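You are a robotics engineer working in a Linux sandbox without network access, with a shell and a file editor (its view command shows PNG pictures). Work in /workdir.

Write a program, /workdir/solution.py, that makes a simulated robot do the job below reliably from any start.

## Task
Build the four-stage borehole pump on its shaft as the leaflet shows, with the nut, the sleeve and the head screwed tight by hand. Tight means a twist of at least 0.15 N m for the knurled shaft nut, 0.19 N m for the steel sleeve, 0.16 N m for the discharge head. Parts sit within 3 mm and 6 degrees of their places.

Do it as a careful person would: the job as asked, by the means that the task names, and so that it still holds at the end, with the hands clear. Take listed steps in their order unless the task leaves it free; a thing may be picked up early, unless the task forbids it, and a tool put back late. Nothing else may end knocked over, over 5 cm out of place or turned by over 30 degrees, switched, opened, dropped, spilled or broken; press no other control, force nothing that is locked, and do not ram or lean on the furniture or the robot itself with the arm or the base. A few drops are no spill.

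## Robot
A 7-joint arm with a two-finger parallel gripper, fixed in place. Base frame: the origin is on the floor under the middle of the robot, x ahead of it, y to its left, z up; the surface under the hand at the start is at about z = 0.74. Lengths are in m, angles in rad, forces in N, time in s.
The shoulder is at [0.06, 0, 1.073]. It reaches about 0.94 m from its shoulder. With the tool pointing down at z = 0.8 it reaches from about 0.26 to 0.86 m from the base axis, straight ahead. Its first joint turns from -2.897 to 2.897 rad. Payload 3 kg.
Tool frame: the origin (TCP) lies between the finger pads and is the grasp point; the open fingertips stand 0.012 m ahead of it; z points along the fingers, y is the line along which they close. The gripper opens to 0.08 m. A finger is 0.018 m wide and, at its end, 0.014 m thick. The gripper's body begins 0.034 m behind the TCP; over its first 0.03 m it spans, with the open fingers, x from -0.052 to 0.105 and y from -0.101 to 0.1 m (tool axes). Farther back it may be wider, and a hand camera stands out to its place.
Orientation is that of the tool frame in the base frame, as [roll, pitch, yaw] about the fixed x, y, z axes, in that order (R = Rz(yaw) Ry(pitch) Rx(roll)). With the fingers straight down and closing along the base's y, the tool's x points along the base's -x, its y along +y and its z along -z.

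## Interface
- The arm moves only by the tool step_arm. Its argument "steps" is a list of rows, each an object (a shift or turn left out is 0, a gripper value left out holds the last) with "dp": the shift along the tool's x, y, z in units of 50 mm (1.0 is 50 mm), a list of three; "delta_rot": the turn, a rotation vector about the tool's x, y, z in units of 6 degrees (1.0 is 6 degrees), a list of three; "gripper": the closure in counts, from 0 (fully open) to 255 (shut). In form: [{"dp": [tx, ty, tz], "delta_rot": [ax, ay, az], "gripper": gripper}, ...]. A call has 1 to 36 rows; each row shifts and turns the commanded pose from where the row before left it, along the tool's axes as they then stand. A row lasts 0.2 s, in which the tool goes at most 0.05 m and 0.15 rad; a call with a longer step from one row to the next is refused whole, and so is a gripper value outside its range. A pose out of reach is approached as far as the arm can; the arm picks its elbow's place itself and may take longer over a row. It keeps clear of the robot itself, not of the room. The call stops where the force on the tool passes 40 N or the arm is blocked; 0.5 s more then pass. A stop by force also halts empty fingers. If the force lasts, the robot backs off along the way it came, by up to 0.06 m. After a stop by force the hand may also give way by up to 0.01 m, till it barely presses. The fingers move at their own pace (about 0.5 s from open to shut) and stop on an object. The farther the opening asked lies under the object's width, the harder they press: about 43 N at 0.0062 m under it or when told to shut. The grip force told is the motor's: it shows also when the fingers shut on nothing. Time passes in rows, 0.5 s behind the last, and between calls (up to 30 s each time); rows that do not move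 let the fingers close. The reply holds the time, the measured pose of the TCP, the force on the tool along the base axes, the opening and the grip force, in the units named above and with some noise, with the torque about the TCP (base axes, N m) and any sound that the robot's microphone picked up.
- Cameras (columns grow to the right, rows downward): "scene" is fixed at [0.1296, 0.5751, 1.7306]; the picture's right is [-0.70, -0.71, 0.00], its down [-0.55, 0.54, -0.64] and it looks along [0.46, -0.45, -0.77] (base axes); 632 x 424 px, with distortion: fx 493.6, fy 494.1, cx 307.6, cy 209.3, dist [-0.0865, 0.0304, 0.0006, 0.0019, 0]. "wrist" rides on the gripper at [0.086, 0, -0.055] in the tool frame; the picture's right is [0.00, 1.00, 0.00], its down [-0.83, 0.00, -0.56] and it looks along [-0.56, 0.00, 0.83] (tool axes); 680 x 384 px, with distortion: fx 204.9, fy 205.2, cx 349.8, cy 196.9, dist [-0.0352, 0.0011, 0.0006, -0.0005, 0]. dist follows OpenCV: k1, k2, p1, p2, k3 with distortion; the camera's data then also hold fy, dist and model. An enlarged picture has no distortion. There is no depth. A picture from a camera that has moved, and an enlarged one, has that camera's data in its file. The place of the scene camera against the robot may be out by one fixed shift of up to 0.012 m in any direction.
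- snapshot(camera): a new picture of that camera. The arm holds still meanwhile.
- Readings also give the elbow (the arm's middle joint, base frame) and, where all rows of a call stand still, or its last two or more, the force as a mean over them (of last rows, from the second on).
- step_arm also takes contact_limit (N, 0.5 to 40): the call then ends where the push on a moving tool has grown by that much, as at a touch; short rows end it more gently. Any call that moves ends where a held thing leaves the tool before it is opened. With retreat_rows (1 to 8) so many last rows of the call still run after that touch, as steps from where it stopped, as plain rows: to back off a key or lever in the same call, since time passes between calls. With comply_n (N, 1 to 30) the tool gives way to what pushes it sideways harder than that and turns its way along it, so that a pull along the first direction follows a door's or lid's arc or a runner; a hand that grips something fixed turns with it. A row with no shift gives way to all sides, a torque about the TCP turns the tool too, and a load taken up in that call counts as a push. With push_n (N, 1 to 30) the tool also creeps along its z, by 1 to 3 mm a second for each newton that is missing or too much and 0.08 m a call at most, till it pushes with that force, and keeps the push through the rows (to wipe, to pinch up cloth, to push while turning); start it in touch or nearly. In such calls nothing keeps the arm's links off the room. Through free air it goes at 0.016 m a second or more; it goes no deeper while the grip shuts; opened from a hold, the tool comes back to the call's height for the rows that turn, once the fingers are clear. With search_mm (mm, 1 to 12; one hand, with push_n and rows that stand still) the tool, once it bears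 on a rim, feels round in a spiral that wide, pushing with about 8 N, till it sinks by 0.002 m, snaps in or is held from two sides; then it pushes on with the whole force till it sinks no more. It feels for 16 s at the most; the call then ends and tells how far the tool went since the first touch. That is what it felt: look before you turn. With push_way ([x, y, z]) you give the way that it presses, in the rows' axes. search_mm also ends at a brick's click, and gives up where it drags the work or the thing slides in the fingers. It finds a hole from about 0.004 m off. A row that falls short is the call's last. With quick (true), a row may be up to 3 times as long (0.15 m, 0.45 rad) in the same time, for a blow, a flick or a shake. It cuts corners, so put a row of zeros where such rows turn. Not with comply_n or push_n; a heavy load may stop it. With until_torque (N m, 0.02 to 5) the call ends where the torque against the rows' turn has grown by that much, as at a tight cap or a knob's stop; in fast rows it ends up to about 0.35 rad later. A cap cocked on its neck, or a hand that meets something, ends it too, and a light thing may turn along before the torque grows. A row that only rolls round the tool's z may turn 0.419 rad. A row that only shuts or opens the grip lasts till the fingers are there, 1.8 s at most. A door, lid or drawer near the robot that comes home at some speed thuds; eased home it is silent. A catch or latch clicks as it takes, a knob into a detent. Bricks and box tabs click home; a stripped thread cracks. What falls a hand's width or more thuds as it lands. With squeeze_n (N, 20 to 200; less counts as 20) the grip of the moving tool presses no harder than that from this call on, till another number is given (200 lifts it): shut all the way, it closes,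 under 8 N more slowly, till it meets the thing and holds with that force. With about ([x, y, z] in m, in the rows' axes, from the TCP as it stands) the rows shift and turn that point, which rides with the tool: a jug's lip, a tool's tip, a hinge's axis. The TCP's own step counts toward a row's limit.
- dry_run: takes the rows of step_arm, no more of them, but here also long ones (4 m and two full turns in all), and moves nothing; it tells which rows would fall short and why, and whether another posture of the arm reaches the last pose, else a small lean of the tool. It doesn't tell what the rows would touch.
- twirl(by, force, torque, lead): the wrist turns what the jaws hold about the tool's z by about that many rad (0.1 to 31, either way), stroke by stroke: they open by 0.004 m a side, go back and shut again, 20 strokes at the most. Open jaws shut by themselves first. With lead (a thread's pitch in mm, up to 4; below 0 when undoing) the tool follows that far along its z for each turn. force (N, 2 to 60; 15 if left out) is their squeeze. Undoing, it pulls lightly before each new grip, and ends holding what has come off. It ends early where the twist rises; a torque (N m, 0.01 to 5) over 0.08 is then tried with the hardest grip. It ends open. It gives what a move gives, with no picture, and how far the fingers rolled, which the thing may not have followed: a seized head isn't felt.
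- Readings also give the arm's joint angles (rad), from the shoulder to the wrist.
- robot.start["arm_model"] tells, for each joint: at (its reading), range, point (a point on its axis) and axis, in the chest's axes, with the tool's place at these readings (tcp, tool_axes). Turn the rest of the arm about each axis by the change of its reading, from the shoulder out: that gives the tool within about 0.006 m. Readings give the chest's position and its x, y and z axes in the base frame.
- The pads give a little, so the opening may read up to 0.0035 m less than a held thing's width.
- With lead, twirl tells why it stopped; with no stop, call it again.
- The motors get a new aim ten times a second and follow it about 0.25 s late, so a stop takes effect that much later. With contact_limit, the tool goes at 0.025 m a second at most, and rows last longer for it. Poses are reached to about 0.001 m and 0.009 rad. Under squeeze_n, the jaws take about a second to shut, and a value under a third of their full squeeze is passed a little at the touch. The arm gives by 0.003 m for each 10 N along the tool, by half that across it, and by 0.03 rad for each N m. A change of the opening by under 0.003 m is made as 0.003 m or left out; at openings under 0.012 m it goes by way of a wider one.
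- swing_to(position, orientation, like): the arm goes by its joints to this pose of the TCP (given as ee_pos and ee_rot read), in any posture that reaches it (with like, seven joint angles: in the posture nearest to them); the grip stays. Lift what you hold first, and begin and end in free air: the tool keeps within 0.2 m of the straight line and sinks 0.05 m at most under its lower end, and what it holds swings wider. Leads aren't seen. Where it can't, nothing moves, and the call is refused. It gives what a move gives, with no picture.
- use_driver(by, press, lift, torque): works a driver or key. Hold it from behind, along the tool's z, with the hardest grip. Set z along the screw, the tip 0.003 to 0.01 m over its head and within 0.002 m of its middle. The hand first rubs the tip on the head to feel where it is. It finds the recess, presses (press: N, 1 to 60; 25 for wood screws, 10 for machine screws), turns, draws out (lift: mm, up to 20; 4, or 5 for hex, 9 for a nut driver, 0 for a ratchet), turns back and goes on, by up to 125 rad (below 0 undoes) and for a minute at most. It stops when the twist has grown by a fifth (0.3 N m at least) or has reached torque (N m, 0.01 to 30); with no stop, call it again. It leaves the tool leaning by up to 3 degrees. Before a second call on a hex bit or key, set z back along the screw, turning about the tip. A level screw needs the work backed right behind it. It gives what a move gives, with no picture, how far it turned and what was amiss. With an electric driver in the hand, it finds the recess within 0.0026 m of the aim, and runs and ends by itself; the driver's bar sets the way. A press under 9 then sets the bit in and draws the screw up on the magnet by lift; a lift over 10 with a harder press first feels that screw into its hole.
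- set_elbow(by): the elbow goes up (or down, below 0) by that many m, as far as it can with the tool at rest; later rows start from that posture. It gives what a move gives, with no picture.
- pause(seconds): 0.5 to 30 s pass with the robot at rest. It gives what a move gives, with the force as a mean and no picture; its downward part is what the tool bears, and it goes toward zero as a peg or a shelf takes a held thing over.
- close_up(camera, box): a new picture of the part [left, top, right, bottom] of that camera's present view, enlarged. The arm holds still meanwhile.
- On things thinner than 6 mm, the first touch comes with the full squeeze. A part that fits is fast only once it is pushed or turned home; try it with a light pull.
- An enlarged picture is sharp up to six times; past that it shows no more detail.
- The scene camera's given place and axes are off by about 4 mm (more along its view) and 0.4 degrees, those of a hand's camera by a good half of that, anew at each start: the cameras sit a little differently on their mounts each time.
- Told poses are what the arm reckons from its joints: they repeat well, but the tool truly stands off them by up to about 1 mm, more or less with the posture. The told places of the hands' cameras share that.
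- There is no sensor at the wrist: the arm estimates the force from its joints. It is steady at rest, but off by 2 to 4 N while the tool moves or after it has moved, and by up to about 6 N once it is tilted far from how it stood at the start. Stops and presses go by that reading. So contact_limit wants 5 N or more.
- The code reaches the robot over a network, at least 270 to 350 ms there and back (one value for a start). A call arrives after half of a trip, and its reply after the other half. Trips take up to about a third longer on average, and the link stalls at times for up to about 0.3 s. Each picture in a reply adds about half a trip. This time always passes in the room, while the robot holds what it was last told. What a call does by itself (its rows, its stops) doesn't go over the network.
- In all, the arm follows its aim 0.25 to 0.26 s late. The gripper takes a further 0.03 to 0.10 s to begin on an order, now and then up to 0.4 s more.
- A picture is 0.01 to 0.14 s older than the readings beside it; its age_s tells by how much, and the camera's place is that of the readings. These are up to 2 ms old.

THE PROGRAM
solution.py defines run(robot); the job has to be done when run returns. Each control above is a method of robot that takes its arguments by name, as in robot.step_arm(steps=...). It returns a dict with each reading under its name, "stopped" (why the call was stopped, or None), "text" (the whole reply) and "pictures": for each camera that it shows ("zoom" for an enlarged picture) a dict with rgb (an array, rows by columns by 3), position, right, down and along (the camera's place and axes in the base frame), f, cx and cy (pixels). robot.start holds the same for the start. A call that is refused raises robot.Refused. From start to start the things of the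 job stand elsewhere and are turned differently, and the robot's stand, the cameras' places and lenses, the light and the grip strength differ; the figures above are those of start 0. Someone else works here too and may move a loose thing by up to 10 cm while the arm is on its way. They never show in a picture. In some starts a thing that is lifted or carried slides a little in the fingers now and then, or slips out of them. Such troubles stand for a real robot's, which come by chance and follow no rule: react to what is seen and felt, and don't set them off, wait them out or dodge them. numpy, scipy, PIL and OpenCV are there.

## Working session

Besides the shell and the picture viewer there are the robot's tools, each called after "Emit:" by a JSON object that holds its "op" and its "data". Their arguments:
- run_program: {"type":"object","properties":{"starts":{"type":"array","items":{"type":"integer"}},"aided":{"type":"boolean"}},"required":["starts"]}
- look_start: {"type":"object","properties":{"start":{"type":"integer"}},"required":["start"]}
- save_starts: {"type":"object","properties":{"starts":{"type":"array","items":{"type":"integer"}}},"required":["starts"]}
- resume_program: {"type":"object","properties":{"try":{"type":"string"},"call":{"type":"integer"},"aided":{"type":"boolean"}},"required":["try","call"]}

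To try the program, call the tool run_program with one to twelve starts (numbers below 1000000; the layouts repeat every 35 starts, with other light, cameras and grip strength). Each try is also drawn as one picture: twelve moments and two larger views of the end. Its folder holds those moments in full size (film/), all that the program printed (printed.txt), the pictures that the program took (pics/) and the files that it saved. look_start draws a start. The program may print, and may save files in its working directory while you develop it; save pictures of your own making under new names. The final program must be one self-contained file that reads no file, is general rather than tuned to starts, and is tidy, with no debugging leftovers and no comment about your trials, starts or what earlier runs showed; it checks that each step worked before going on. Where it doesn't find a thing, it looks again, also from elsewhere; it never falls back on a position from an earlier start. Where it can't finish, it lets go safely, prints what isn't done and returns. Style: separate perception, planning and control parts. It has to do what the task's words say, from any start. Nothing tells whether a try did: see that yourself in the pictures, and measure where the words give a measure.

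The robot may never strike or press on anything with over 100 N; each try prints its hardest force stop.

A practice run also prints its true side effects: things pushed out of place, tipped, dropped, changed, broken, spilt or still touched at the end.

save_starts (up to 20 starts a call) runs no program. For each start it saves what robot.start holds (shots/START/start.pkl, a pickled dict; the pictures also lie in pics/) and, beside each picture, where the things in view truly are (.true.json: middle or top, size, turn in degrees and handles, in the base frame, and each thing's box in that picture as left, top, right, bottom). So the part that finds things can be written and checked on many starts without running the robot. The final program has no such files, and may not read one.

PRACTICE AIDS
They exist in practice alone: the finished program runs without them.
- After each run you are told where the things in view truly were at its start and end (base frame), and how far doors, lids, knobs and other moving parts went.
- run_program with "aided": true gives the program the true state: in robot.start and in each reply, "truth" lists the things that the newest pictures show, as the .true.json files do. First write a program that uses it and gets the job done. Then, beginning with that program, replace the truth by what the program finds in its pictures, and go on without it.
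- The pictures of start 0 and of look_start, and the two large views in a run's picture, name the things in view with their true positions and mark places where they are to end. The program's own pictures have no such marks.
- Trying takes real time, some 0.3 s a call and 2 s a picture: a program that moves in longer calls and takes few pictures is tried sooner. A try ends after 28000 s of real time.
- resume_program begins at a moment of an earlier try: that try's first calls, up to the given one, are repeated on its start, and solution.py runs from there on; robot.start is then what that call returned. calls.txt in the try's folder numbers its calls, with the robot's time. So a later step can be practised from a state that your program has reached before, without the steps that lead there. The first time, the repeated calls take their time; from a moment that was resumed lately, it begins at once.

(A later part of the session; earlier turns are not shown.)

```bash
cd /workdir; cat dev/src/35_hand.py dev/src/40_survey.py dev/src/50_measure.py
```

```text
WRIST_CAMERA = np.array([0.086, 0.0, -0.055])


def hand_screen(tool, opening):
    """A test for which points the hand's body and fingers hide from the wrist camera."""
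    def hidden(points):
        ray = tool.inverse().apply(points) - WRIST_CAMERA
        covered = -ray[..., 0] > 2.6 * ray[..., 2]
        for face in (0.011, 0.0, -0.011):
            share = (face - WRIST_CAMERA[0]) / np.minimum(ray[..., 0], -1e-6)
            out = np.abs(ray[..., 1]) * share - opening / 2
            ahead = WRIST_CAMERA[2] + ray[..., 2] * share
            covered |= (share < 1) & (ahead < 0.013) & (out > -0.001) & (
                out < 0.017 + np.clip(-ahead * 0.7, 0, 0.015))
        return covered
    return hidden


# ======================================================================================
# Perception: colour survey of the bench
# ======================================================================================

def tones(rgb):
    """Per pixel, in logarithms: red over green, blue over green, brightness."""
    log = cv2.GaussianBlur(np.log(rgb.astype(np.float32) + 8), (0, 0), 0.7)
    return np.dstack([log[..., 0] - log[..., 1], log[..., 2] - log[..., 1], log.mean(axis=2)])


def colour_masks(tone):
    """Sorts tones, taken relative to the bench top's, into the colours of the job."""
    red, blue, bright = np.moveaxis(tone, -1, 0)
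    grey = (red + blue > 0.065) & (np.abs(red - 0.07) < 0.12) & (np.abs(blue - 0.1) < 0.14)
    warm = (blue < -0.2) & (red > 0.08) & (red < 0.6)
    return {"bench": (np.hypot(red, blue) < 0.05) & (bright > -0.7) & (bright < 0.45),
            "red": (red > 0.4) & (blue > -0.3),
            "blue": blue - red > 0.6,
            "brass": warm,
            "yellow": warm & (blue < -0.7) & (bright > -0.3),
            "grey": grey | (bright > 0.55) | (bright < -1.2),
            "dark": grey & (bright < -0.25) & (blue > red),
            "pale": grey & (bright > -0.35) & (red > blue + 0.02),
            "steel": grey & (bright > -0.25) & (red < blue + 0.025) | (bright > 0.65)}


def disc(radius):
    return cv2.getStructuringElement(cv2.MORPH_ELLIPSE, (int(radius) * 2 + 1,) * 2)


def mean_under(kernel, values):
    return cv2.filter2D(values.astype(np.float32), -1, kernel / np.float32(kernel.sum()),
                        borderType=cv2.BORDER_CONSTANT)


def grown(mask, radius):
    return cv2.dilate(mask.astype(np.uint8), disc(radius)) > 0


def square_grid(half, step):
    axis = np.arange(-round(half / step), round(half / step) + 1) * step
    return np.array([[x, y, 0] for x in axis for y in axis])


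class Patch:
    """A square piece of the bench as one view shows it, redrawn as if from straight above."""
    CELL = 2 * MM
    HEIGHT = TABLE_Z + 10 * MM

    def __init__(self, view, centre, half):
        self.view = view
        axis = np.arange(-half, half, self.CELL)
        x, y = np.meshgrid(centre[0] + axis, centre[1] + axis, indexing="ij")
        self.points = np.dstack([x, y, np.full(x.shape, self.HEIGHT)])
        self.in_view = view.shows(self.points)
        tone = sample(tones(view.rgb), view.project(self.points))
        tone -= self._bench_tone(tone)
        for _ in range(2):
            bare = (colour_masks(tone)["bench"] & self.in_view).astype(np.float32)
            tone -= cv2.GaussianBlur(tone * bare[..., None], (0, 0), 20) / (
                cv2.GaussianBlur(bare, (0, 0), 20)[..., None] + 0.02)
        self.masks = {name: mask & self.in_view for name, mask in colour_masks(tone).items()}
        self.masks["open"] = self.in_view.copy()

    def _bench_tone(self, tone):
        """The commonest tone among the greenest third of the patch."""
        values = tone[self.in_view] if self.in_view.any() else np.zeros((1, 3), np.float32)
        values = values[::max(1, len(values) // 20000)]
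        tint = values[:, :2].max(axis=1)
        common = np.median(values[tint <= np.percentile(tint, 35)], axis=0)
        for _ in range(4):
            alike = np.hypot(*(values - common)[:, :2].T) < 0.04
            common = np.median(values[alike], axis=0) if alike.any() else common
        return common

    def cells_of(self, points):
        """The cells (row, column) in which these points are seen."""
        eye = self.view.pose.p
        depth = np.maximum(eye[2] - points[..., 2:], 0.02)
        shadow = eye + (points - eye) * (eye[2] - self.HEIGHT) / depth
        return np.round((shadow - self.points[0, 0])[..., :2] / self.CELL).astype(np.int32)

    def point_at(self, cell, z):
        """The point at height z that is seen in this cell."""
        eye = self.view.pose.p
        point = self.points[0, 0] + np.array([cell[0], cell[1], 0]) * self.CELL
        return eye + (point - eye) * (eye[2] - z) / (eye[2] - self.HEIGHT)

    def cover_of(self, corners):
        """The cells that the convex body with these corners covers in the view."""
        hull = cv2.convexHull(np.ascontiguousarray(self.cells_of(corners)[:, ::-1]))
        return cv2.fillConvexPoly(np.zeros(self.in_view.shape, np.uint8), hull, 1) > 0

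    def blank(self, cells):
        for mask in self.masks.values():
            mask &= ~cells

    def blank_surroundings(self):
        """Leaves out what is not bench top and is too large for a part or runs out of view."""
        other = cv2.morphologyEx((self.masks["open"] & ~self.masks["bench"]).astype(np.uint8),
                                 cv2.MORPH_OPEN, disc(2))
        count, labels, stats, _ = cv2.connectedComponentsWithStats(other)
        unwanted = np.hypot(stats[:, 2], stats[:, 3]) * self.CELL > 0.4
        unwanted[np.unique(labels[grown(~np.pad(self.in_view[1:-1, 1:-1], 1), 3)])] = True
        unwanted[0] = False
        self.blank(grown(unwanted[labels], 2))

    def spots(self, colour, radius, least):
        """The cells in which a round spot of this colour and size lies, the best first."""
        mask, radius = self.masks[colour], radius / self.CELL
        ring = disc(1.35 * radius + 5)
        ring -= np.pad(disc(1.35 * radius + 1), 4)
        score = cv2.GaussianBlur(mean_under(disc(radius), mask) - 0.8 * mean_under(ring, mask), (0, 0), 1.5)
        cells = np.argwhere((score == cv2.dilate(score, disc(radius))) & (score > least))
        return sorted(cells, key=lambda cell: -score[tuple(cell)])


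def find_stand(patch):
    """The rough place of a blue plate with a brass middle; None if there is none."""
    blue, brass = patch.masks["blue"], patch.masks["brass"]
    score = (np.minimum(mean_under(disc(30), blue), 0.5) * np.minimum(mean_under(disc(26), brass), 0.15)
             * mean_under(disc(28), blue | brass) * (mean_under(disc(70), patch.masks["bench"]) > 0.35))
    if score.max() < 0.015:
        return None
    return patch.point_at(np.unravel_index(score.argmax(), score.shape), TABLE_Z + 12 * MM)


LEAFLET_HALF_WIDTH, LEAFLET_DEPTH, LEAFLET_HEIGHT = 0.205, 0.145, 0.265


def leaflet_points(across, up):
    """Points of the leaflet's leaning face; its frame sits on its foot, x pointing backwards."""
    across, up = (g.ravel() for g in np.meshgrid(across, up))
    return np.c_[up * LEAFLET_DEPTH, across * LEAFLET_HALF_WIDTH, up * LEAFLET_HEIGHT]


def find_leaflet(views, stand):
    """The leaflet's pose, from the large pale sheet near the stand; None if there is none."""
    sheets = []
    for view in views:
        tone = tones(view.rgb)
        around = view.project(prism(stand, 0.11, 0, sides=90))
        tone -= np.median(sample(tone, around[view.in_frame(around)]), axis=0)
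        paper = (colour_masks(tone)["pale"] & (tone[..., 2] > 0.1)).astype(np.float32)
        sheets.append(cv2.GaussianBlur(paper, (0, 0), 1.5))
    foot = np.linspace(-0.9, 0.9, 9)
    inside = np.vstack([leaflet_points([-0.95, -0.5, 0, 0.5, 0.95], np.linspace(0.1, 0.95, 6)),
                        leaflet_points(foot, [0.035])])
    outside = np.vstack([leaflet_points([-1.07, 1.07], np.linspace(0.05, 0.9, 6)),
                         leaflet_points(foot, [0]) - [0.015, 0, 0]])

    def paper_share(points):
        return np.mean([sample(s, v.project(points)).mean(axis=1) for v, s in zip(views, sheets)], axis=0)

    def best_of(places, yaws):
        scores = np.array([paper_share(places[:, None] + inside @ rot_z(yaw).T)
                           - paper_share(places[:, None] + outside @ rot_z(yaw).T) for yaw in yaws])
        i, j = np.unravel_index(scores.argmax(), scores.shape)
        return scores[i, j], yaws[i], places[j]

    away = heading(stand.p - SHOULDER)
    score, yaw, place = best_of(stand.p + 0.25 * level(away) + square_grid(0.24, 0.016),
                                away + np.arange(-64, 65, 8) * DEG)
    score, yaw, place = best_of(place + square_grid(0.03, 0.004), yaw + np.arange(-8, 9, 2) * DEG)
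    return Pose(place, rot_z(yaw)) if score > 0.15 else None


def find_standing_sleeve(patch):
    """The sleeve on its end. Its wall mirrors the bench; only its rim shows, as a thin ring."""
    top = TABLE_Z + SLEEVE_SHAPE.height
    eye = patch.view.pose.p[2]
    radius = 0.027 / patch.CELL * (eye - patch.HEIGHT) / (eye - top)
    steel = patch.masks["steel"]
    size = int(radius) + 8

    def on_ring(ring_radius, mask):
        ring = cv2.circle(np.zeros((2 * size + 1,) * 2, np.uint8), (size, size), round(ring_radius), 1)
        return mean_under(ring, mask)

    score = on_ring(radius, grown(steel, 1)) - on_ring(radius - 6, steel) - on_ring(radius + 6, steel)
    if score.max() < 0.65:
        return None
    return Thing(SLEEVE, standing_at(patch.point_at(np.unravel_index(score.argmax(), score.shape), top)))


def find_lying_sleeve(patch):
    """The sleeve on its side, where its outline best covers steel; None if there is none."""
    steel, grey = patch.masks["steel"], patch.masks["grey"] | patch.masks["steel"]
    density = mean_under(disc(18), steel)
    if density.max() < 0.25:
        return None
    rough, reach = np.array(np.unravel_index(density.argmax(), density.shape)), 60
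    place = patch.point_at(rough, TABLE_Z + SLEEVE_SHAPE.radius)

    def around(mask, half):
        return np.pad(mask, half)[rough[0]:rough[0] + 2 * half + 1, rough[1]:rough[1] + 2 * half + 1]

    steel, grey, bench = (around(m, 2 * reach) for m in (steel, grey, patch.masks["bench"]))
    best = (0.42, None)
    for yaw in np.arange(0, 180, 4) * DEG:
        pose = resting_at(SLEEVE_SHAPE, place, yaw, 90 * DEG)
        outline = around(patch.cover_of(prism(pose, SLEEVE_SHAPE.radius, SLEEVE_SHAPE.height)), reach)
        border = grown(outline, 5) & ~outline
        score = mean_under(outline, 0.3 * steel + 0.7 * grey - 0.3 * bench) - 0.3 * mean_under(border, grey)
        cell = np.array(np.unravel_index(score.argmax(), score.shape))
        if score.max() > best[0]:
            centre = patch.point_at(rough + cell - 2 * reach, TABLE_Z + SLEEVE_SHAPE.radius)
            best = score.max(), Thing(SLEEVE, resting_at(SLEEVE_SHAPE, centre, yaw, 90 * DEG))
    return best[1]


def find_things(patch):
    """The loose parts in a patch, by colour and size. Each is blanked once it is found."""
    things = []

    def take(thing):
        things.append(thing)
        patch.blank(grown(patch.cover_of(thing.outline()), 2))

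    sleeve = find_standing_sleeve(patch) or find_lying_sleeve(patch)
    if sleeve:
        take(sleeve)
    for kind, least in ((SEAT, 0.4), (VALVE, 0.48), (HEAD, 0.55), (BOWL, 0.4), (IMPELLER, 0.36),
                        (VALVE, 0.3), (NUT, 0.36), (BUSH, 0.33)):
        for cell in patch.spots(kind.colour, kind.shape.radius, least):
            if patch.masks["open"][tuple(cell)]:
                take(Thing(kind, standing_at(patch.point_at(cell, TABLE_Z + 0.45 * kind.shape.height))))
    return things


class Bench:
    """What is known of the bench: the stand, the leaflet, the loose parts, the bare top."""
    HALF = 0.66
    STEEPEST_VIEW = 48 * DEG

    def __init__(self, stand, leaflet):
        self.stand, self.leaflet = stand, leaflet
        self.middle = stand.p.copy()
        self.stack_top = TABLE_Z + 53 * MM
        self.things = []
        self.top = None

    def update(self, view):
        """Takes in a wide view: adds what it shows and forgets what has left its place."""
        patch = Patch(view, self.middle, self.HALF)
        eye = view.pose.p
        steep = np.linalg.norm((patch.points - eye)[..., :2], axis=-1) < (
            (eye[2] - TABLE_Z) * np.tan(self.STEEPEST_VIEW))
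        bare = patch.masks["bench"] & steep
        self.top = bare if self.top is None else self.top | bare
        self.things = [t for t in self.things if not self._is_bare(patch, bare, t)]

        patch.blank(patch.cover_of(prism(self.stand, 0.033, self.stack_top - TABLE_Z + 0.003)))
        patch.blank(patch.cover_of(prism(self.stand, 0.008, SHAFT_TOP - TABLE_Z + 0.003)))
        patch.masks["blue"] &= ~patch.cover_of(prism(self.stand, 0.086, 0.008, 4, 45 * DEG))
        if self.leaflet:
            patch.blank(patch.cover_of(self.leaflet.apply(np.vstack([
                leaflet_points([-1.05, 1.05], [-0.03, 1.03]), [[0.21, 0.215, 0], [0.21, -0.215, 0]]]))))
        patch.blank_surroundings()
        for thing in find_things(patch):
            cell = np.clip(patch.cells_of(thing.centre), 0, len(steep) - 1)
            if steep[tuple(cell)]:
                self.note(thing)

    @staticmethod
    def _is_bare(patch, bare, thing):
        shape = thing.kind.shape
        top = thing.centre + abs(thing.pose.R[2, 2]) * shape.height / 2 * UP
        cover = patch.cover_of(prism(Pose(top), shape.radius, 0))
        return cover.any() and bare[cover].mean() > 0.87

    def note(self, thing):
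        """Records a thing in place of any that were believed to be where it is."""
        self.things = [t for t in self.things if gap(t.centre, thing.centre) > 0.8 * (
            t.kind.shape.radius + thing.kind.shape.radius)] + [thing]

    def forget(self, thing):
        self.things = [t for t in self.things if t is not thing]

    def with_only(self, things, stack_top=None):
        """The bench as it would be with just these things, and the pump built up so high."""
        other = copy.copy(self)
        other.things, other.stack_top = things, stack_top or self.stack_top
        return other

    def edge_distance(self, points):
        """How far these points lie inside the part of the bench top that has been seen."""
        solid = cv2.morphologyEx(np.pad(self.top, 60).astype(np.uint8), cv2.MORPH_CLOSE, disc(18))
        count, labels, stats, _ = cv2.connectedComponentsWithStats(1 - solid)
        solid |= (stats[:, cv2.CC_STAT_AREA] * Patch.CELL ** 2 < 0.05)[labels]
        depth = cv2.distanceTransform(solid, cv2.DIST_L2, 3) * Patch.CELL
        return sample(depth, ((points - self.middle)[..., 1::-1] + self.HALF) / Patch.CELL + 60)


# ======================================================================================
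# Perception: exact poses from enlarged pictures
# ======================================================================================

GOOD_FIT, SURE_FIT = 0.6, 0.8
NO_SHIFT = np.zeros((1, 3))


def fit_quality(views, shape, pose):
    return float(np.mean([edge_scores(v, shape, pose, NO_SHIFT, 1.5)[0] for v in views]))


def best_shifts(view, shape, poses, shifts, blur):
    """Each pose at its best shift, the best of them first."""
    scored = []
    for pose in poses:
        scores = edge_scores(view, shape, pose, shifts, blur)
        scored.append((scores.max(), pose.shifted(shifts[scores.argmax()])))
    return [pose for _, pose in sorted(scored, key=lambda s: -s[0])]


def refine(view, shape, guesses, spread, axes=np.eye(3), pivot=None, widths=SEARCH_WIDTHS):
    """Fits the shape, starting from each guess; returns the best pose and its quality.
    `spread` holds three shifts along and three turns about `axes`, through `pivot`."""
    results = []
    for guess in guesses:
        frame = Pose(guess.apply(UP * shape.height / 2) if pivot is None else pivot, axes)
        local = frame.inverse() @ guess

        def place(numbers):
            return frame @ Pose(numbers[:3], rot(numbers[3:])) @ local

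        pose = place(fit_edges([view], shape, place, np.zeros(6), np.maximum(spread, 1e-6), widths))
        results.append((pose, fit_quality([view], shape, pose)))
    return max(results, key=lambda r: r[1])


def turned(pose, angles):
    return [pose @ Pose(np.zeros(3), rot_z(a)) for a in angles]


def locate_stand(view, rough):
    """The stand's pose near a rough place, and the quality of the fit."""
    step = 2.5 / view.scale_at(rough)
    guesses = best_shifts(view, STAND_SHAPE, turned(standing_at(rough), np.arange(0, 90, 5) * DEG),
                          square_grid(0.025, step), 2.5)
    return refine(view, STAND_SHAPE, guesses[:2], [0.003, 0.003, 0, 0, 0, 0.05])


def calibrate(overviews, tip_views, stand):
    """From views evenly spread round the stand: its exact pose, how the camera sits on the
    hand, and the quality of the fit in the worst overview."""
    views = overviews + tip_views

    def place(numbers):
        for view in views:
            view.set_mount(numbers[3:])
        return standing_at(numbers, numbers[2])

    place(np.zeros(9))
    seen = [best_shifts(view, STAND_SHAPE, [stand], square_grid(0.016, 0.0008), 2.5)[0].p for view in overviews]
    middle = np.mean(seen, axis=0)
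    shift = np.mean([(middle - point) @ view.told.R for view, point in zip(overviews, seen)], axis=0)
    numbers = [*middle[:2], heading(stand.R[:, 0]), *shift, 0, 0, 0]
    for used, widths in ((overviews, (12, 8, 5, 3)), (views, (12, 8, 5, 3, 2.5))):
        numbers = fit_edges(used, STAND_SHAPE, place, numbers, [0.005, 0.005, 0.05, *[0.003] * 3, *[0.004] * 3], widths)
    stand = place(numbers)
    return stand, numbers[3:], min(fit_quality([view], STAND_SHAPE, stand) for view in overviews)


def locate_shaft(views, stand):
    """The shaft's axis, from close views all round its tip, and the quality of the fit.
    The pose's x axis points to a corner of the shaft's hexagon."""
    poses, shifts = turned(stand, np.arange(0, 60, 4) * DEG), square_grid(0.003, 0.0002)
    fits = [refine(view, SHAFT_SHAPE, best_shifts(view, SHAFT_SHAPE, poses, shifts, 2.0)[:3],
                   [0.001, 0.001, 0, 0, 0, 0.1], widths=(4, 3, 2.5)) for view in views]
    corner = np.mean([quality * np.exp(6j * heading(pose.R[:, 0])) for pose, quality in fits])
    return standing_at(np.mean([pose.p for pose, _ in fits], axis=0), np.angle(corner) / 6), abs(corner)


def spun(kind, poses):
    """These poses, with each turn of the part's hexagon if it has one."""
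    return [p for pose in poses for p in turned(pose, np.arange(-30, 30, 10) * DEG if kind.hexagon else [0])]


def locate_near(view, thing, reach):
    """The thing's pose within `reach` of where it is believed to be, and the fit's quality."""
    kind, middle = thing.kind, Pose(thing.centre)
    shifts = square_grid(reach, max(2.5 / view.scale_at(thing.centre), reach / 50))
    swings = [0] if thing.on_end else np.arange(-9, 10, 3) * DEG
    poses = [pose @ middle.inverse() @ thing.pose for pose in turned(middle, swings)]
    guesses = best_shifts(view, kind.shape, spun(kind, poses), shifts, 2.5)[:3]
    return refine(view, kind.shape, guesses, [0.003, 0.003, 0, 0, 0, 0.1 * (kind.hexagon or not thing.on_end)])


def locate_resting(view, kind, point, lean, reach):
    """The pose of a part that rests near a point at this lean, whichever way it points."""
    shape = kind.shape
    yaws = [0] if lean in (0, 180) else np.arange(0, 180 if kind.even else 360, 10) * DEG
    poses = [resting_at(shape, point, yaw, lean * DEG) for yaw in yaws]
    if len(poses) > 1:
        poses = best_shifts(view, shape, poses, square_grid(reach, 5 / view.scale_at(point)), 4.0)[:4]
        reach = 0.003
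    return max((locate_near(view, Thing(kind, pose), reach) for pose in poses), key=lambda fit: fit[1])


def recognise(view, believed, kinds, reach):
    """What is really near a thing's believed place: a part of one of these kinds, standing or
    tipped over. None if nothing fits."""
    def judged(kind, pose, quality):
        thing = Thing(kind, pose)
        if thing.upright and kind.top_mark:
            quality = min(quality, fit_quality([view], kind.top_mark, pose) + 0.1)
        return thing, quality - 0.06 * (not thing.on_end)

    def at_rest(kind, lean):
        ray = believed.centre - view.pose.p
        middle = resting_at(kind.shape, believed.centre, 0, lean * DEG).apply(UP * kind.shape.height / 2)
        point = view.pose.p + ray * (middle[2] - view.pose.p[2]) / ray[2]
        return judged(kind, *locate_resting(view, kind, point, lean, reach))

    fits = [judged(believed.kind, *locate_near(view, believed, reach))]
    for on_end, kind in itertools.product((True, False), kinds):
        fits += [at_rest(kind, lean) for lean in kind.rests
                 if (lean % 180 == 0) == on_end and not (kind.even and lean == 180)]
        if max(quality for _, quality in fits) > SURE_FIT:
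            break
    thing, quality = max(fits, key=lambda fit: fit[1])
    log("  look", thing.kind.name, thing.centre, (thing.centre - believed.centre)[:2] / MM, round(lean_of(thing.pose.R) / DEG), [round(q, 2) for _, q in fits])  #dbg
    return thing if quality > GOOD_FIT else None


def locate_in_hand(view, tool, thing):
    """The pose of a held thing, which may have slid between the pads, and the fit's quality.
    It is taken to have pivoted too only where that fits clearly better."""
    shape, local = thing.kind.shape, tool.inverse() @ thing.pose
    shifts = square_grid(0.012, 0.0007)[:, [0, 2, 1]] @ tool.R.T

    def fit(guesses, play):
        spread = [0.002, 0.0007, 0.002, 0.004, play, 0.04 * thing.kind.hexagon]
        pose, _ = refine(view, shape, guesses, spread, tool.R, tool.p)
        sight = unit(pose.apply(shape.height * UP) - view.pose.p)
        depths = [pose.shifted(depth * sight) for depth in np.arange(-4, 5) * MM]
        return refine(view, shape, depths, spread, tool.R, tool.p, widths=(2,))

    slid = fit([thing.pose] + best_shifts(view, shape, [thing.pose], shifts, 3.0), 0.01)
    poses = [tool @ Pose(np.zeros(3), rot([0, a, 0])) @ local for a in np.arange(-24, 25, 4) * DEG]
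    pivoted = fit(best_shifts(view, shape, poses, shifts, 3.0)[:3], 0.03)
    return pivoted if pivoted[1] > slid[1] + 0.05 else (steadied(view, tool, thing, slid[0]), slid[1])


def steadied(view, tool, thing, pose):
    """One picture tells a thing's distance poorly, the more so the smaller it is. This moves a
    held thing's fitted pose along the line of sight, towards where its weight would take it."""
    shape = thing.kind.shape
    sight, across = unit(pose.apply(shape.height * UP) - view.pose.p), unit(np.cross(tool.R[:, 1], UP))
    miss = np.clip(((pose @ thing.pose.inverse()).apply(tool.p) - tool.p) @ across, -0.005, 0.005)
    slant = sight @ across
    return pose.shifted(-sight * miss * slant / (slant ** 2 + (shape.radius / 0.03) ** 2))


def locate_on_pump(view, kind, axis, slack, lowest, highest):
    """The pose of a part within `slack` of the pump's axis, its foot between two heights, and
    the quality of the fit. With slack, it is taken to hang askew where that fits clearly better."""
    shape = kind.shape
    heights = np.arange(0, highest - lowest, 0.0007)[:, None] * UP
    shifts = (heights[:, None] + square_grid(slack, 0.001)).reshape(-1, 3)

    def fit(poses, lean):
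        sideways = max(slack / 2, 0.0003)
        pose, quality = refine(view, shape, best_shifts(view, shape, poses, shifts, 2.0)[:2],
                               [sideways, sideways, 0.002, lean, lean, 0.05 if kind.hexagon else 0])
        return pose, quality * (pose.p[2] > lowest)

    foot = axis.at_height(lowest)
    straight = fit(turned(foot, np.arange(0, 60 if kind is HEAD else 1, 6) * DEG), 0.02)
    if not slack or straight[1] > SURE_FIT:
        return straight
    askew = fit([Pose(foot.p, rot(9 * DEG * level(way))) for way in np.arange(0, 360, 45) * DEG], 0.1)
    return askew if askew[1] > straight[1] + 0.04 and lean_of(askew[0].R) > 5 * DEG else straight
```

```bash
cd /workdir; cat dev/src/60_plan.py dev/src/70_arm.py
```

```text
# ======================================================================================
# Planning: reach, clearance, grasps, free places
# ======================================================================================

DOWN = np.diag([-1.0, 1.0, -1.0])
ROLL_RANGE = (-1.75, 3.3)
UPPER_ARM, FOREARM, WRIST_OFFSET, FLANGE, LINK_RADIUS = 0.3266, 0.3928, 0.088, 0.2072, 0.053
FOREARM_KINK, WRIST_REACH = 0.212, 0.714
TRAVEL_Z = 1.0
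LEAST_ROOM = 0.003
ROW_SHIFT, ROW_TURN = 0.042, 0.135


def tool_pose(bearing, radius, z, tilt_x=0.0, tilt_y=0.0, roll=0.0):
    """A tool pose in the arm's own terms: its place about the shoulder's vertical, its tilt
    about the outward and the sideways axis, and its roll (0: camera towards the robot)."""
    return Pose(np.array([*(SHOULDER + radius * level(bearing))[:2], z]),
                rot_z(bearing) @ rot([tilt_x, tilt_y, 0]) @ rot_z(roll) @ DOWN)


def arm_terms(pose):
    """The inverse of tool_pose."""
    bearing = heading(pose.p - SHOULDER)
    R = rot_z(-bearing) @ pose.R @ DOWN
    tilt = unit(np.cross(UP, R[:, 2])) * lean_of(R)
    middle = np.mean(ROLL_RANGE)
    roll = middle + wrap(heading((rot(-tilt) @ R)[:, 0]) - middle)
    return np.array([bearing, gap(pose.p, SHOULDER), pose.p[2], tilt[0], tilt[1], roll])


def path_along(corners, pace):
    """Poses, one a row, that ease the tool along a chain of arm terms."""
    fine = np.vstack([np.linspace(a, b, 8, endpoint=False) for a, b in zip(corners, corners[1:])] + [corners[-1]])
    steps = steps_between([tool_pose(*terms) for terms in fine])
    rows = np.cumsum([0] + [max(np.linalg.norm(s.p) / ROW_SHIFT, np.linalg.norm(rotvec(s.R)) / ROW_TURN, 1e-9)
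                            for s in steps]) / pace
    count = 1 if rows[-1] < 0.25 else int(rows[-1]) + 3
    speeds = np.minimum(np.minimum(np.arange(count) + 1, count - np.arange(count)), 3)
    return [tool_pose(*(np.interp(row, rows, column) for column in fine.T))
            for row in rows[-1] * np.cumsum(speeds) / speeds.sum()]


def steps_between(poses):
    return [a.inverse() @ b for a, b in zip(poses, poses[1:])]


def tool_over(point, z, roll=0.0):
    """The tool pointing down over a point, or as near to that as the arm reaches."""
    return tool_pose(heading(point - SHOULDER), np.clip(gap(point, SHOULDER), 0.32, 0.75), z, roll=roll)


def posture(tool):
    """The arm with its elbow up: the wrist, the axis on which it bends, the forearm's direction,
    and the sine of the angle by which the tool is bent back over the forearm."""
    along = tool.R[:, 2]
    flange = tool.p - FLANGE * along
    wrist = flange - WRIST_OFFSET * level(heading(flange - SHOULDER))
    for _ in range(4):
        span, side = np.linalg.norm(wrist - SHOULDER), level(heading(wrist - SHOULDER) + np.pi / 2)
        dip = np.arccos(min((span ** 2 + FOREARM ** 2 - UPPER_ARM ** 2) / (2 * span * FOREARM), 1))
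        forearm = rot((dip + FOREARM_KINK) * side) @ (wrist - SHOULDER) / span
        bend = np.cross(forearm, along)
        hinge = unit(bend * (1 if bend @ side > -abs(along @ side) else -1) + 0.1 * side)
        wrist = flange + WRIST_OFFSET * unit(np.cross(hinge, along))
    return wrist, hinge, forearm, -bend @ side


def within_reach(pose):
    _, radius, _, _, _, roll = arm_terms(pose)
    wrist, _, _, bent_back = posture(pose)
    return (np.linalg.norm(wrist - SHOULDER) < WRIST_REACH and bent_back < 0.3 and ROLL_RANGE[0] < roll < ROLL_RANGE[1]
            and min(radius, gap(pose.p - FLANGE * pose.R[:, 2], SHOULDER)) > 0.25)


def box_points(low, high):
    """Points on the faces of a box, about a centimetre apart."""
    axes = [np.linspace(a, b, int((b - a) / 0.012) + 2) for a, b in zip(low, high)]
    grid = np.stack(np.meshgrid(*axes), axis=-1).reshape(-1, 3)
    return grid[(np.isclose(grid, low) | np.isclose(grid, high)).any(axis=1)]


PALM_POINTS = np.vstack([
    box_points([-0.027, -0.102, -0.055], [0.027, 0.102, -0.034]),
    box_points([-0.032, -0.102, -0.105], [0.032, 0.102, -0.06])[::2],
    box_points([0.07, -0.018, -0.085], [0.107, 0.018, -0.046]),
    box_points([0.035, -0.006, -0.11], [0.07, 0.006, -0.075]),
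    box_points([-0.053, -0.03, -0.085], [-0.03, 0.03, -0.046])])
WRIST_POINTS = np.vstack([prism(Pose(-z * UP), 0.068, 0, sides=12) for z in (0.13, 0.17, 0.21, 0.25, 0.29)])
BODY_POINTS = np.vstack([PALM_POINTS, WRIST_POINTS])


def finger_points(opening):
    section = [(0, 0.012), (0.007, 0.012), (0.014, 0.012), (0.015, 0.003), (0.017, -0.006),
               (0.023, -0.014), (0.028, -0.023), (0, 0), (0, -0.01)]
    return np.array([[x, side * (opening / 2 + y), z]
                     for y, z in section for x in (-0.009, 0, 0.009) for side in (-1, 1)])


def forearm_points(tool):
    """Middles of balls of LINK_RADIUS that cover the wrist's joints and the forearm, which
    passes the wrist on its left."""
    wrist, hinge, forearm, _ = posture(tool)
    balls = np.array([(-0.04, 0), (0, -0.003), (0, 0.04), (0, 0.085), (0.05, 0.08), (0.1, 0.07), (0.15, 0.055),
                      (0.2, 0.035), (0.21, -0.005), (0.26, 0)])
    return wrist + balls @ [-forearm, hinge]


def distance_to_cylinder(points, pose, radius, height):
    x, y, z = ((points - pose.p) @ pose.R).T
    out, beyond = np.hypot(x, y) - radius, np.maximum(z - height, -z)
    return (np.hypot(np.maximum(out, 0), np.maximum(beyond, 0)) + np.minimum(np.maximum(out, beyond), 0)).min()


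def distance_to_thing(points, thing):
    return distance_to_cylinder(points, thing.pose, thing.kind.shape.radius, thing.kind.shape.height)


def clearance(bench, points, but=None):
    """The least distance from these points to the stand, the leaflet and the loose parts."""
    x, y, z = bench.stand.inverse().apply(points).T
    distances = [np.max([np.abs(x) - 0.055, np.abs(y) - 0.055, z - 0.011], axis=0).min(),
                 distance_to_cylinder(points, bench.stand, 0.036, 0.017),
                 distance_to_cylinder(points, bench.stand, 0.029, bench.stack_top - TABLE_Z),
                 distance_to_cylinder(points, bench.stand, 0.005, SHAFT_TOP - TABLE_Z)]
    if bench.leaflet:
        x, y, z = bench.leaflet.inverse().apply(points).T
        face = (z * LEAFLET_DEPTH - x * LEAFLET_HEIGHT) / np.hypot(LEAFLET_DEPTH, LEAFLET_HEIGHT)
        distances.append(np.max([face, np.abs(y) - LEAFLET_HALF_WIDTH, z - LEAFLET_HEIGHT], axis=0).min() - 0.008)
    middle = points.mean(axis=0)
    return min(distances + [distance_to_thing(points, t) for t in bench.things
                            if t is not but and gap(t.centre, middle) < 0.35])


def too_low_by(tool, opening=0.0):
    """How far the tool has to rise for fingertips, palm and wrist to keep clear of the bench."""
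    lowest = min((points @ tool.R[2]).min() - margin for points, margin in (
        (finger_points(opening), 0.002), (PALM_POINTS, 0.005), (WRIST_POINTS, 0.028)))
    return max(TABLE_Z - tool.p[2] - lowest, 0.0)


def arm_room(bench, tool):
    """The room that the wrist and the forearm have with the tool at this pose."""
    points = forearm_points(tool)
    return min(clearance(bench, points), points[:, 2].min() - TABLE_Z) - LINK_RADIUS


def hand_room(bench, tool, opening, thing):
    """The room that the hand has at this pose, about a thing; 0 where it would touch."""
    body, fingers = tool.apply(BODY_POINTS), tool.apply(finger_points(opening))
    near_thing = min(distance_to_cylinder(body, thing.pose @ Pose(z0 * MM * UP), max(r0, r1) * MM, (z1 - z0) * MM)
                     for z0, z1, r0, r1, _ in thing.kind.shape.bodies)
    if too_low_by(tool, opening) > 1e-6 or near_thing < 0.0025:
        return 0.0
    return clearance(bench, np.vstack([body, fingers]), but=thing)


def grasp_room(bench, tool, opening, thing, cautious):
    """The room that hand and arm have at a grasp and on the way to it. To be `cautious` is to
    allow for an elbow that does not stand quite where it is expected."""
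    allowance = (0.005 + 0.02 * lean_of(DOWN @ tool.R)) * cautious
    return min(min(hand_room(bench, pose, opening, thing), arm_room(bench, pose) - allowance)
               for pose in (tool, backed_off(tool)))


def backed_off(tool):
    """Where the tool comes from on its way to a grasp, and goes to after it."""
    return tool.shifted(0.03 * UP - 0.025 * tool.R[:, 2])


def skyline(bench, points, margin):
    """The height of what may stand under these points, or within `margin` of that."""
    heights = np.full(len(points), TABLE_Z + 2 * HEAD_SHAPE.radius)
    towers = [(bench.stand.p, max(bench.stack_top, SHAFT_TOP))] + [
        (t.centre, t.outline()[:, 2].max()) for t in bench.things if t.kind is SLEEVE]
    for middle, top in towers:
        over = np.linalg.norm((points - middle)[:, :2], axis=1) < SLEEVE_SHAPE.radius + margin
        heights = np.maximum(heights, top * over)
    if bench.leaflet:
        x, y, _ = bench.leaflet.inverse().apply(points).T
        face = TABLE_Z + LEAFLET_HEIGHT * np.minimum((x + margin) / LEAFLET_DEPTH, 1)
        heights = np.maximum(heights, face * (np.abs(y) < LEAFLET_HALF_WIDTH + margin))
    return heights


def passing_height(bench, tool, load):
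    """The least height of the tool at which hand, load and forearm pass over everything."""
    hand = np.vstack([BODY_POINTS, finger_points(0.08)] + ([load.outline()] if load else []))
    return tool.p[2] + 0.011 + max((skyline(bench, points, size + 0.03) + size - points[:, 2]).max()
                                   for points, size in ((tool.apply(hand), 0), (forearm_points(tool), LINK_RADIUS)))


def plan_crossing(bench, start, goal, load, height=None):
    """Poses that lead across the bench, from over one set of arm terms to over another: at the
    height given, else high with an empty hand and no higher than need be with a load."""
    terms = np.linspace(start, goal, len(path_along([start, goal], 0.5)) + 1)
    if height:
        heights = np.full(len(terms), height)
    else:
        heights = np.array([passing_height(bench, tool_pose(*t).at_height(0.9), load) for t in terms])
        heights = np.maximum(maximum_filter1d(heights, 3), 0 if load else TRAVEL_Z)
    heights[[0, -1]] = np.maximum(heights[[0, -1]], [start[2], goal[2]])
    terms[:, 2] = np.minimum(np.maximum.accumulate(heights), np.maximum.accumulate(heights[::-1])[::-1])
    return [tool_pose(*t) for t in terms]


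def awkwardness(tool, roll):
    """How much the wrist has to do for a pose: rolling, and tilting, above all inwards."""
    _, _, _, tilt_x, tilt_y, needed = arm_terms(tool)
    return (0.1 * abs(needed - roll) + 0.4 * max(abs(needed - 0.6) - 1.8, 0)
            + 0.5 * np.hypot(tilt_x, tilt_y) + 0.6 * max(tilt_y, 0))


def ways_to_rest(load, either_end):
    """How a held thing can be put on the bench, the best way first: the cost, which grows with
    the lean that it will be left at, and the tool's pose for a place at the origin."""
    kind, axis, ways = load.kind, load.pose.R[:, 2], []
    for rest in kind.rests:
        left_at = min(rest, 180 - rest) if either_end else rest
        most = kind.rights_itself if left_at == 0 else kind.settles
        for slack, side in itertools.product(range(-most, most + 1, 5), (1, -1)):
            pitch = wrap(side * (rest + slack) * DEG - np.arctan2(-axis[0], -axis[2]))
            if abs(pitch) > 100 * DEG or not 0 <= rest + slack <= 180:
                continue
            R = DOWN @ rot([0, pitch, 0])
            part = load.moved(Pose(np.zeros(3), R))
            tool = Pose(-part.centre, R).at_height(TABLE_Z + kind.shape.depth_below(part.pose.R) - part.pose.p[2])
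            fall = too_low_by(tool)
            if fall < min(0.012, 0.0005 * (kind.rights_itself + 2)):
                cost = 0.06 * left_at + 1.2 * abs(slack) / max(most, 5) + 0.5 * abs(pitch) + 100 * fall
                ways.append((cost, tool.shifted(fall * UP)))
    return sorted(ways, key=lambda way: way[0])


@dataclass
class Grasp:
    """A way to take a thing. Unless it is `straight`, it serves to turn or move the thing."""
    tool: Pose
    width: float
    opening: float
    straight: bool
    cost: float


def between_pads(load):
    """A load as the closing fingers leave it: its axis midway between them."""
    axis = load.pose.R[:, 2]
    nearest = load.pose.p - axis * (load.pose.p @ axis)
    return load.moved(Pose(-nearest * [0, 1, 0]))


def straight_grasps(thing):
    """Tool poses that take an upright thing along its axis; a hexagon by its flats."""
    turns = np.arange(0, 360, 60 if thing.kind.hexagon else 15)
    return [thing.pose @ Pose(thing.kind.grip_height * UP, rot_z(turn * DEG) @ DOWN) for turn in turns]


def slanted_grasps(thing, either_end):
    """Tool poses that take a thing across its axis, each with the cost of what it leads to."""
    kind, axis = thing.kind, thing.pose.R[:, 2]
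    frame = Pose(thing.pose.p, rot_z(heading(axis)) @ rot([0, lean_of(thing.pose.R), 0]))
    on_end, far = abs(axis[2]) > 0.95, gap(thing.centre, SHOULDER) > 0.8
    heights = [kind.grip_height] if thing.upright else np.array(kind.waists) * MM
    for height, pitch, spin in itertools.product(heights, range(-180, 180, 5), [0] if on_end else [0, -20, 20, -40, 40]):
        lever = 15 * abs(height - kind.shape.height / 2) * (kind is SLEEVE)
        for half_turn in (0,) if on_end else (0, 180):
            tool = frame @ Pose(height * UP, rot_z((spin + half_turn) * DEG) @ DOWN @ rot([0, pitch * DEG, 0]))
            lift = too_low_by(tool, 2 * kind.shape.radius + 0.018)
            off_pad = np.abs(lift * tool.R[2, ::2]) > ([0.003, 0.004] if thing.upright else [0.007, 0.0095])
            if tool.R[2, 2] > 0.01 or off_pad.any():
                continue
            tool = tool.shifted(lift * UP)
            for outcome, _ in ways_to_rest(thing.moved(tool.inverse()), either_end)[:1]:
                cost = 2 + outcome + lever + 60 * lift + 1.5 * abs(tool.R[2, 1])
                for turn in range(0, 360, 5 if far else 15) if on_end else (0,):
                    grasp = Pose(frame.p, rot_z(turn * DEG)) @ Pose(-frame.p) @ tool
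                    yield grasp, cost
                    if far and on_end and abs(pitch) >= 25:
                        yield grasp.shifted(-0.006 * level(heading(grasp.R[:, 2]))), cost + 1


def plan_grasps(bench, thing, roll, either_end, tight_ones=True):
    """Yields the grasps that lie within reach with hand and arm clear, the best first."""
    kind = thing.kind
    width = kind.width if thing.upright else 2 * kind.shape.radius

    def with_room(choices, straight, cautious):
        found = []
        for tool, cost in sorted(((t, c + awkwardness(t, roll)) for t, c in choices), key=lambda c: c[1]):
            if len(found) == 12:
                break
            if not (within_reach(tool) and within_reach(tool.at_height(TRAVEL_Z))):
                continue
            for margin in (0.018, 0.010):
                room = grasp_room(bench, tool, width + margin, thing, cautious)
                if room > LEAST_ROOM:
                    cramped = 120 * max(0.016 - room, 0) + 40 * (0.018 - margin)
                    found.append(Grasp(tool, width, width + margin, straight, cost + cramped))
                    break
        return sorted(found, key=lambda grasp: grasp.cost)

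    for cautious in (True, False) if tight_ones else (True,):
        if thing.upright:
            yield from with_room([(tool, 0) for tool in straight_grasps(thing)], True, cautious)
        yield from with_room(slanted_grasps(thing, either_end), False, cautious)


def side_grasps(bench, thing, roll):
    """Tool poses that take a part low on the shaft from the side, with room for hand and arm,
    the best first."""
    point, rated = thing.pose.apply((thing.kind.shape.height - 0.003) * UP), []
    for turn, pitch in itertools.product(range(0, 360, 15), range(-85, 90, 10)):
        tool = Pose(point, rot_z(turn * DEG) @ DOWN @ rot([0, pitch * DEG, 0]))
        if within_reach(tool) and within_reach(tool.at_height(TRAVEL_Z)):
            room = grasp_room(bench, tool, thing.kind.width + 0.022, thing, True)
            if room > LEAST_ROOM:
                rated.append((awkwardness(tool, roll) + 120 * max(0.008 - room, 0), tool))
    return [tool for _, tool in sorted(rated, key=lambda r: r[0])]


def can_grasp(bench, thing, tight_ones=True):
    return any(plan_grasps(bench, thing, 0.0, thing.kind.even, tight_ones))


def things_in_the_way(bench, thing):
    """The neighbours that keep the hand from the best grasp of a thing."""
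    for grasp in plan_grasps(bench.with_only([thing]), thing, 0.0, thing.kind.even):
        return [other for other in bench.things if other is not thing and grasp_room(
            bench.with_only([other]), grasp.tool, grasp.opening, thing, False) < LEAST_ROOM + 0.005]
    return []


def free_places(bench, near):
    """Bare places on the bench that the pump does not hide, the roomiest and handiest first."""
    away = heading(bench.stand.p - SHOULDER)
    places = np.array([tool_pose(away + a, r, TABLE_Z).p
                       for r in np.arange(0.42, 0.73, 0.025) for a in np.arange(-60, 61, 3) * DEG])
    rated = []
    for place, inside in zip(places, bench.edge_distance(places)):
        room = min(clearance(bench, place + np.outer([0.02, 0.1], UP)), inside - 0.03,
                   gap(place, bench.stand.p) - 0.1)
        behind, beside, _ = (place - bench.stand.p) @ rot_z(away)
        if room > 0.04 and (behind < 0 or abs(beside) > 0.17):
            far = max(gap(place, SHOULDER) - 0.56, 0)
            rated.append((gap(place, near) + 6 * max(0.13 - room, 0) + 3 * far, place))
    return [place for _, place in sorted(rated, key=lambda r: r[0])]


def plan_set_down(bench, load, either_end, near, roll):
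    """Yields tool poses that put a held thing on a free place, as upright as it can be left."""
    places = free_places(bench, near)[:60]
    for _, resting in ways_to_rest(load, either_end)[:4]:
        for place in places:
            tools = [Pose(place * [1, 1, 0], rot_z(heading(place - SHOULDER) + turn)) @ resting
                     for turn in np.arange(0, 360, 30) * DEG]
            outward = level(heading(place - SHOULDER))
            for tool in sorted(tools, key=lambda t: awkwardness(t, roll) + abs(t.R @ load.pose.R[:, 2] @ outward)):
                thing = load.moved(tool)
                if (within_reach(tool) and within_reach(tool.at_height(TRAVEL_Z))
                        and clearance(bench, thing.outline()) > 0.025
                        and min(clearance(bench, pose.apply(BODY_POINTS)) for pose in (tool, backed_off(tool))) > 0.02
                        and arm_room(bench, tool) > 0.03
                        and bench.edge_distance(tool.apply(-0.25 * UP[None]))[0] > 0):
                    yield tool


def plan_mounting(axis, load, roll):
    """The pose of the part on the pump's axis for which the tool needs to roll least."""
    step = 60 if load.kind is IMPELLER else 10
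    poses = turned(axis, np.arange(0, 360, step) * DEG)
    wanted = np.clip(roll, -0.9, 2.4)
    return min(poses, key=lambda pose: abs(arm_terms(pose @ load.pose.inverse())[5] - wanted))


# ======================================================================================
# Control
# ======================================================================================

ROWS_PER_CALL = 36
GENTLE_SQUEEZE, FULL_SQUEEZE = 30, 200


def rows_through(poses):
    return [{"dp": (s.p / 0.05).tolist(), "delta_rot": (rotvec(s.R) / (6 * DEG)).tolist()}
            for s in steps_between(poses)]


def gripper_counts(opening):
    return int(round(np.clip(255 * (1 - opening / 0.08), 0, 255)))


class Arm:
    """Moves the tool, works the fingers and takes pictures with the wrist camera.
    `load` is the thing in the fingers, with its pose in the tool's frame."""

    def __init__(self, robot):
        self.robot = robot
        self.mount = np.zeros(6)
        self.load = None
        self._read(robot.start)
        self._lens = self.snapshot()
        self._lens_pose = self.pose

    def _ask(self, control, **arguments):
        try:
            return getattr(self.robot, control)(**arguments)
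        except self.robot.Refused as refusal:
            raise Trouble(f"the robot refused a call ({refusal})") from refusal

    def _read(self, reply):
        self.pose = Pose(np.array(reply["ee_pos"]), Rotation.from_euler("xyz", reply["ee_rot"]).as_matrix())
        self.opening, self.squeeze, self.stopped = reply["opening"], reply["finger_force"], reply["stopped"]
        self.joints = np.array(reply["joint angles"])
        self.terms = arm_terms(self.pose)
        self.terms[5] = wrap(self.terms[5] + self.joints[6]) - self.joints[6]
        self.reply = reply; self.force = np.array(reply["force"])  #dbg
        if self.stopped or reply.get("heard"): log("   !", (self.stopped or "")[:70], reply.get("heard"), self.pose.p, self.force, self.opening, self.joints if 'blocked' in (self.stopped or '') else '')  #dbg
        if self.load and (self.opening < 0.004 or "left the tool" in (self.stopped or "")):
            raise Trouble(f"the {self.load.kind.name} slipped in the fingers")

    @property
    def roll(self):
        return self.terms[5]

    @property
    def easy_roll(self):
        """The roll nearest to the present one that is well within the wrist's range."""
        return np.clip(self.roll, -1.2, 2.4)

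    def _path_through(self, poses, pace):
        corners = np.array([self.terms, *map(arm_terms, poses)])
        corners[:, 5] = np.unwrap(corners[:, 5])
        return path_along(corners, pace)

    def _follow(self, goal, pace=1.0, opening=None, via=(), **options):
        rows = rows_through([self.pose] + self._path_through([*via, goal], pace))
        if opening is not None:
            rows[-min(len(rows), 6)]["gripper"] = gripper_counts(opening)
        for first in range(0, len(rows), ROWS_PER_CALL):
            self._read(self._ask("step_arm", steps=rows[first:first + ROWS_PER_CALL], **options))
            if self.stopped:
                break

    def is_at(self, goal, tolerance=0.006):
        miss = self.pose.inverse() @ goal
        return np.linalg.norm(miss.p) < tolerance and np.linalg.norm(rotvec(miss.R)) < 10 * tolerance

    def move(self, goal, pace=1.0, opening=None, via=()):
        """Goes to a pose through free air."""
        self._follow(goal, pace, opening, via)
        if not self.stopped and not self.is_at(goal) and self.is_at(goal, 0.04):
            self._follow(goal, pace)
        if self.stopped or not self.is_at(goal):
            log("   short", self.terms, arm_terms(goal), self.reply["joint angles"])  #dbg
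            raise Trouble("the arm did not get where it was sent")

    def reaches(self, goals):
        """Whether the joints allow a way through these poses."""
        path = self._path_through(goals, 1.0)
        path = path[::-(len(path) // ROWS_PER_CALL + 1)][::-1]
        reply = self._ask("dry_run", steps=rows_through([self.pose] + path))
        if "would fall short" in reply: log("   dry", arm_terms(goals[-1]), reply["text"][:200])  #dbg
        return "would fall short" not in reply

    def straighten(self):
        """Brings the elbow back where it has wandered to the side; tells whether it had."""
        wandered = abs(self.joints[2]) > 0.7
        if wandered:
            bearing, radius, z = self.terms[:3]
            self.move(tool_pose(bearing, np.clip(radius, 0.45, 0.68), max(z, 1.08), roll=self.easy_roll))
            self._read(self._ask("swing_to", position=self.pose.p.tolist(),
                                 orientation=Rotation.from_matrix(self.pose.R).as_euler("xyz").tolist(),
                                 like=[bearing, 0.1, 0, 2.0, 0, 1.0, -self.roll]))
            log("   swung", self.joints)  #dbg
        return wandered

    def raise_elbow(self):
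        self._read(self._ask("set_elbow", by=0.3))
        log("   elbow", self.joints, self.reply["elbow"], self.reply["text"][:100])  #dbg

    def settle(self, goal, tolerance=0.0004):
        """Goes to a pose and corrects the small miss that friction in the joints leaves."""
        for _ in range(5):
            self._follow(goal, pace=0.5)
            if self.stopped or (gap(self.pose.p, goal.p) < tolerance and self.is_at(goal, 0.0012)):
                break
        log("   settle", (self.pose.p - goal.p) / MM, rotvec(self.pose.R @ goal.R.T) / DEG)  #dbg

    def feel(self, goal, limit=10, pace=0.4):
        """Goes slowly towards a pose and stops at a touch; tells whether it got there."""
        self._follow(goal, pace, contact_limit=limit)
        log("   feel", (self.pose.p - goal.p) / MM, self.force)  #dbg
        return self.is_at(goal, 0.0025)

    def meets_something(self, opening):
        """Closes the fingers gently to this opening; tells whether something stopped them."""
        self._read(self._ask("step_arm", steps=[{"gripper": gripper_counts(opening)}], squeeze_n=GENTLE_SQUEEZE))
        log("   probe", self.opening, opening, self.reply["finger_force"])  #dbg
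        return self.squeeze > 8

    def grip(self, thing, width):
        """Shuts the fingers gently on a thing, and then hard on a heavy one; tells whether they
        hold something of this width."""
        self.load = None
        self._read(self._ask("step_arm", steps=[{"gripper": 255}], squeeze_n=GENTLE_SQUEEZE))
        if thing.kind.heavy or self.stopped:
            log("   grip first", self.opening, self.reply["finger_force"])  #dbg
            squeeze = FULL_SQUEEZE if thing.kind.heavy else GENTLE_SQUEEZE
            self._read(self._ask("step_arm", steps=[{"gripper": 255}] * 2, squeeze_n=squeeze))
        log("   grip", self.opening, self.reply["finger_force"])  #dbg
        if -0.005 < self.opening - width < 0.003 and not self.stopped:
            self.load = between_pads(thing.moved(self.pose.inverse()))
        return self.load is not None

    def still_holds(self):
        """Lets the fingers come to rest, and forgets the load if they are empty."""
        load, self.load = self.load, None
        if load:
            self._read(self._ask("step_arm", steps=[{"gripper": 255}]))
            self.load = load if self.opening > 0.004 else None
        return self.load is not None

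    def release(self, margin=0.016):
        self.load = None
        self._read(self._ask("step_arm", steps=[{"gripper": gripper_counts(self.opening + margin)}]))

    def twirl(self, **options):
        """Turns what is between the fingers; tells whether the twist rose to the torque asked."""
        self._read(self._ask("twirl", **options))
        log("   twirl", self.pose.p, self.opening, self.reply.get("fingers rolled"), self.reply.get("strokes"))  #dbg
        return "torque" in (self.stopped or "")

    def scene(self):
        return View(self._ask("snapshot", camera="scene")["pictures"]["scene"])

    def snapshot(self):
        picture = self._ask("snapshot", camera="wrist")["pictures"]["wrist"]
        return View(picture, self.mount, hand_screen(self.pose, self.opening))

    def close_up(self, point, radius):
        """An enlarged picture of what lies within `radius` of a point."""
        ball = self.pose.inverse().apply(point) + radius * np.vstack([np.eye(3), -np.eye(3)])
        pixels = self._lens.project(self._lens_pose.apply(ball))
        size = self._lens.size
        extent = size * np.clip((np.ptp(pixels, axis=0) / size).max(), 1 / 6, 1)
        corner = np.clip(pixels.mean(axis=0) - extent / 2, 0, size - extent)
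        box = [int(v) for v in (*corner, *(corner + extent))]
        picture = self._ask("close_up", camera="wrist", box=box)["pictures"]["zoom"]
        return View(picture, self.mount, hand_screen(self.pose, self.opening))
```

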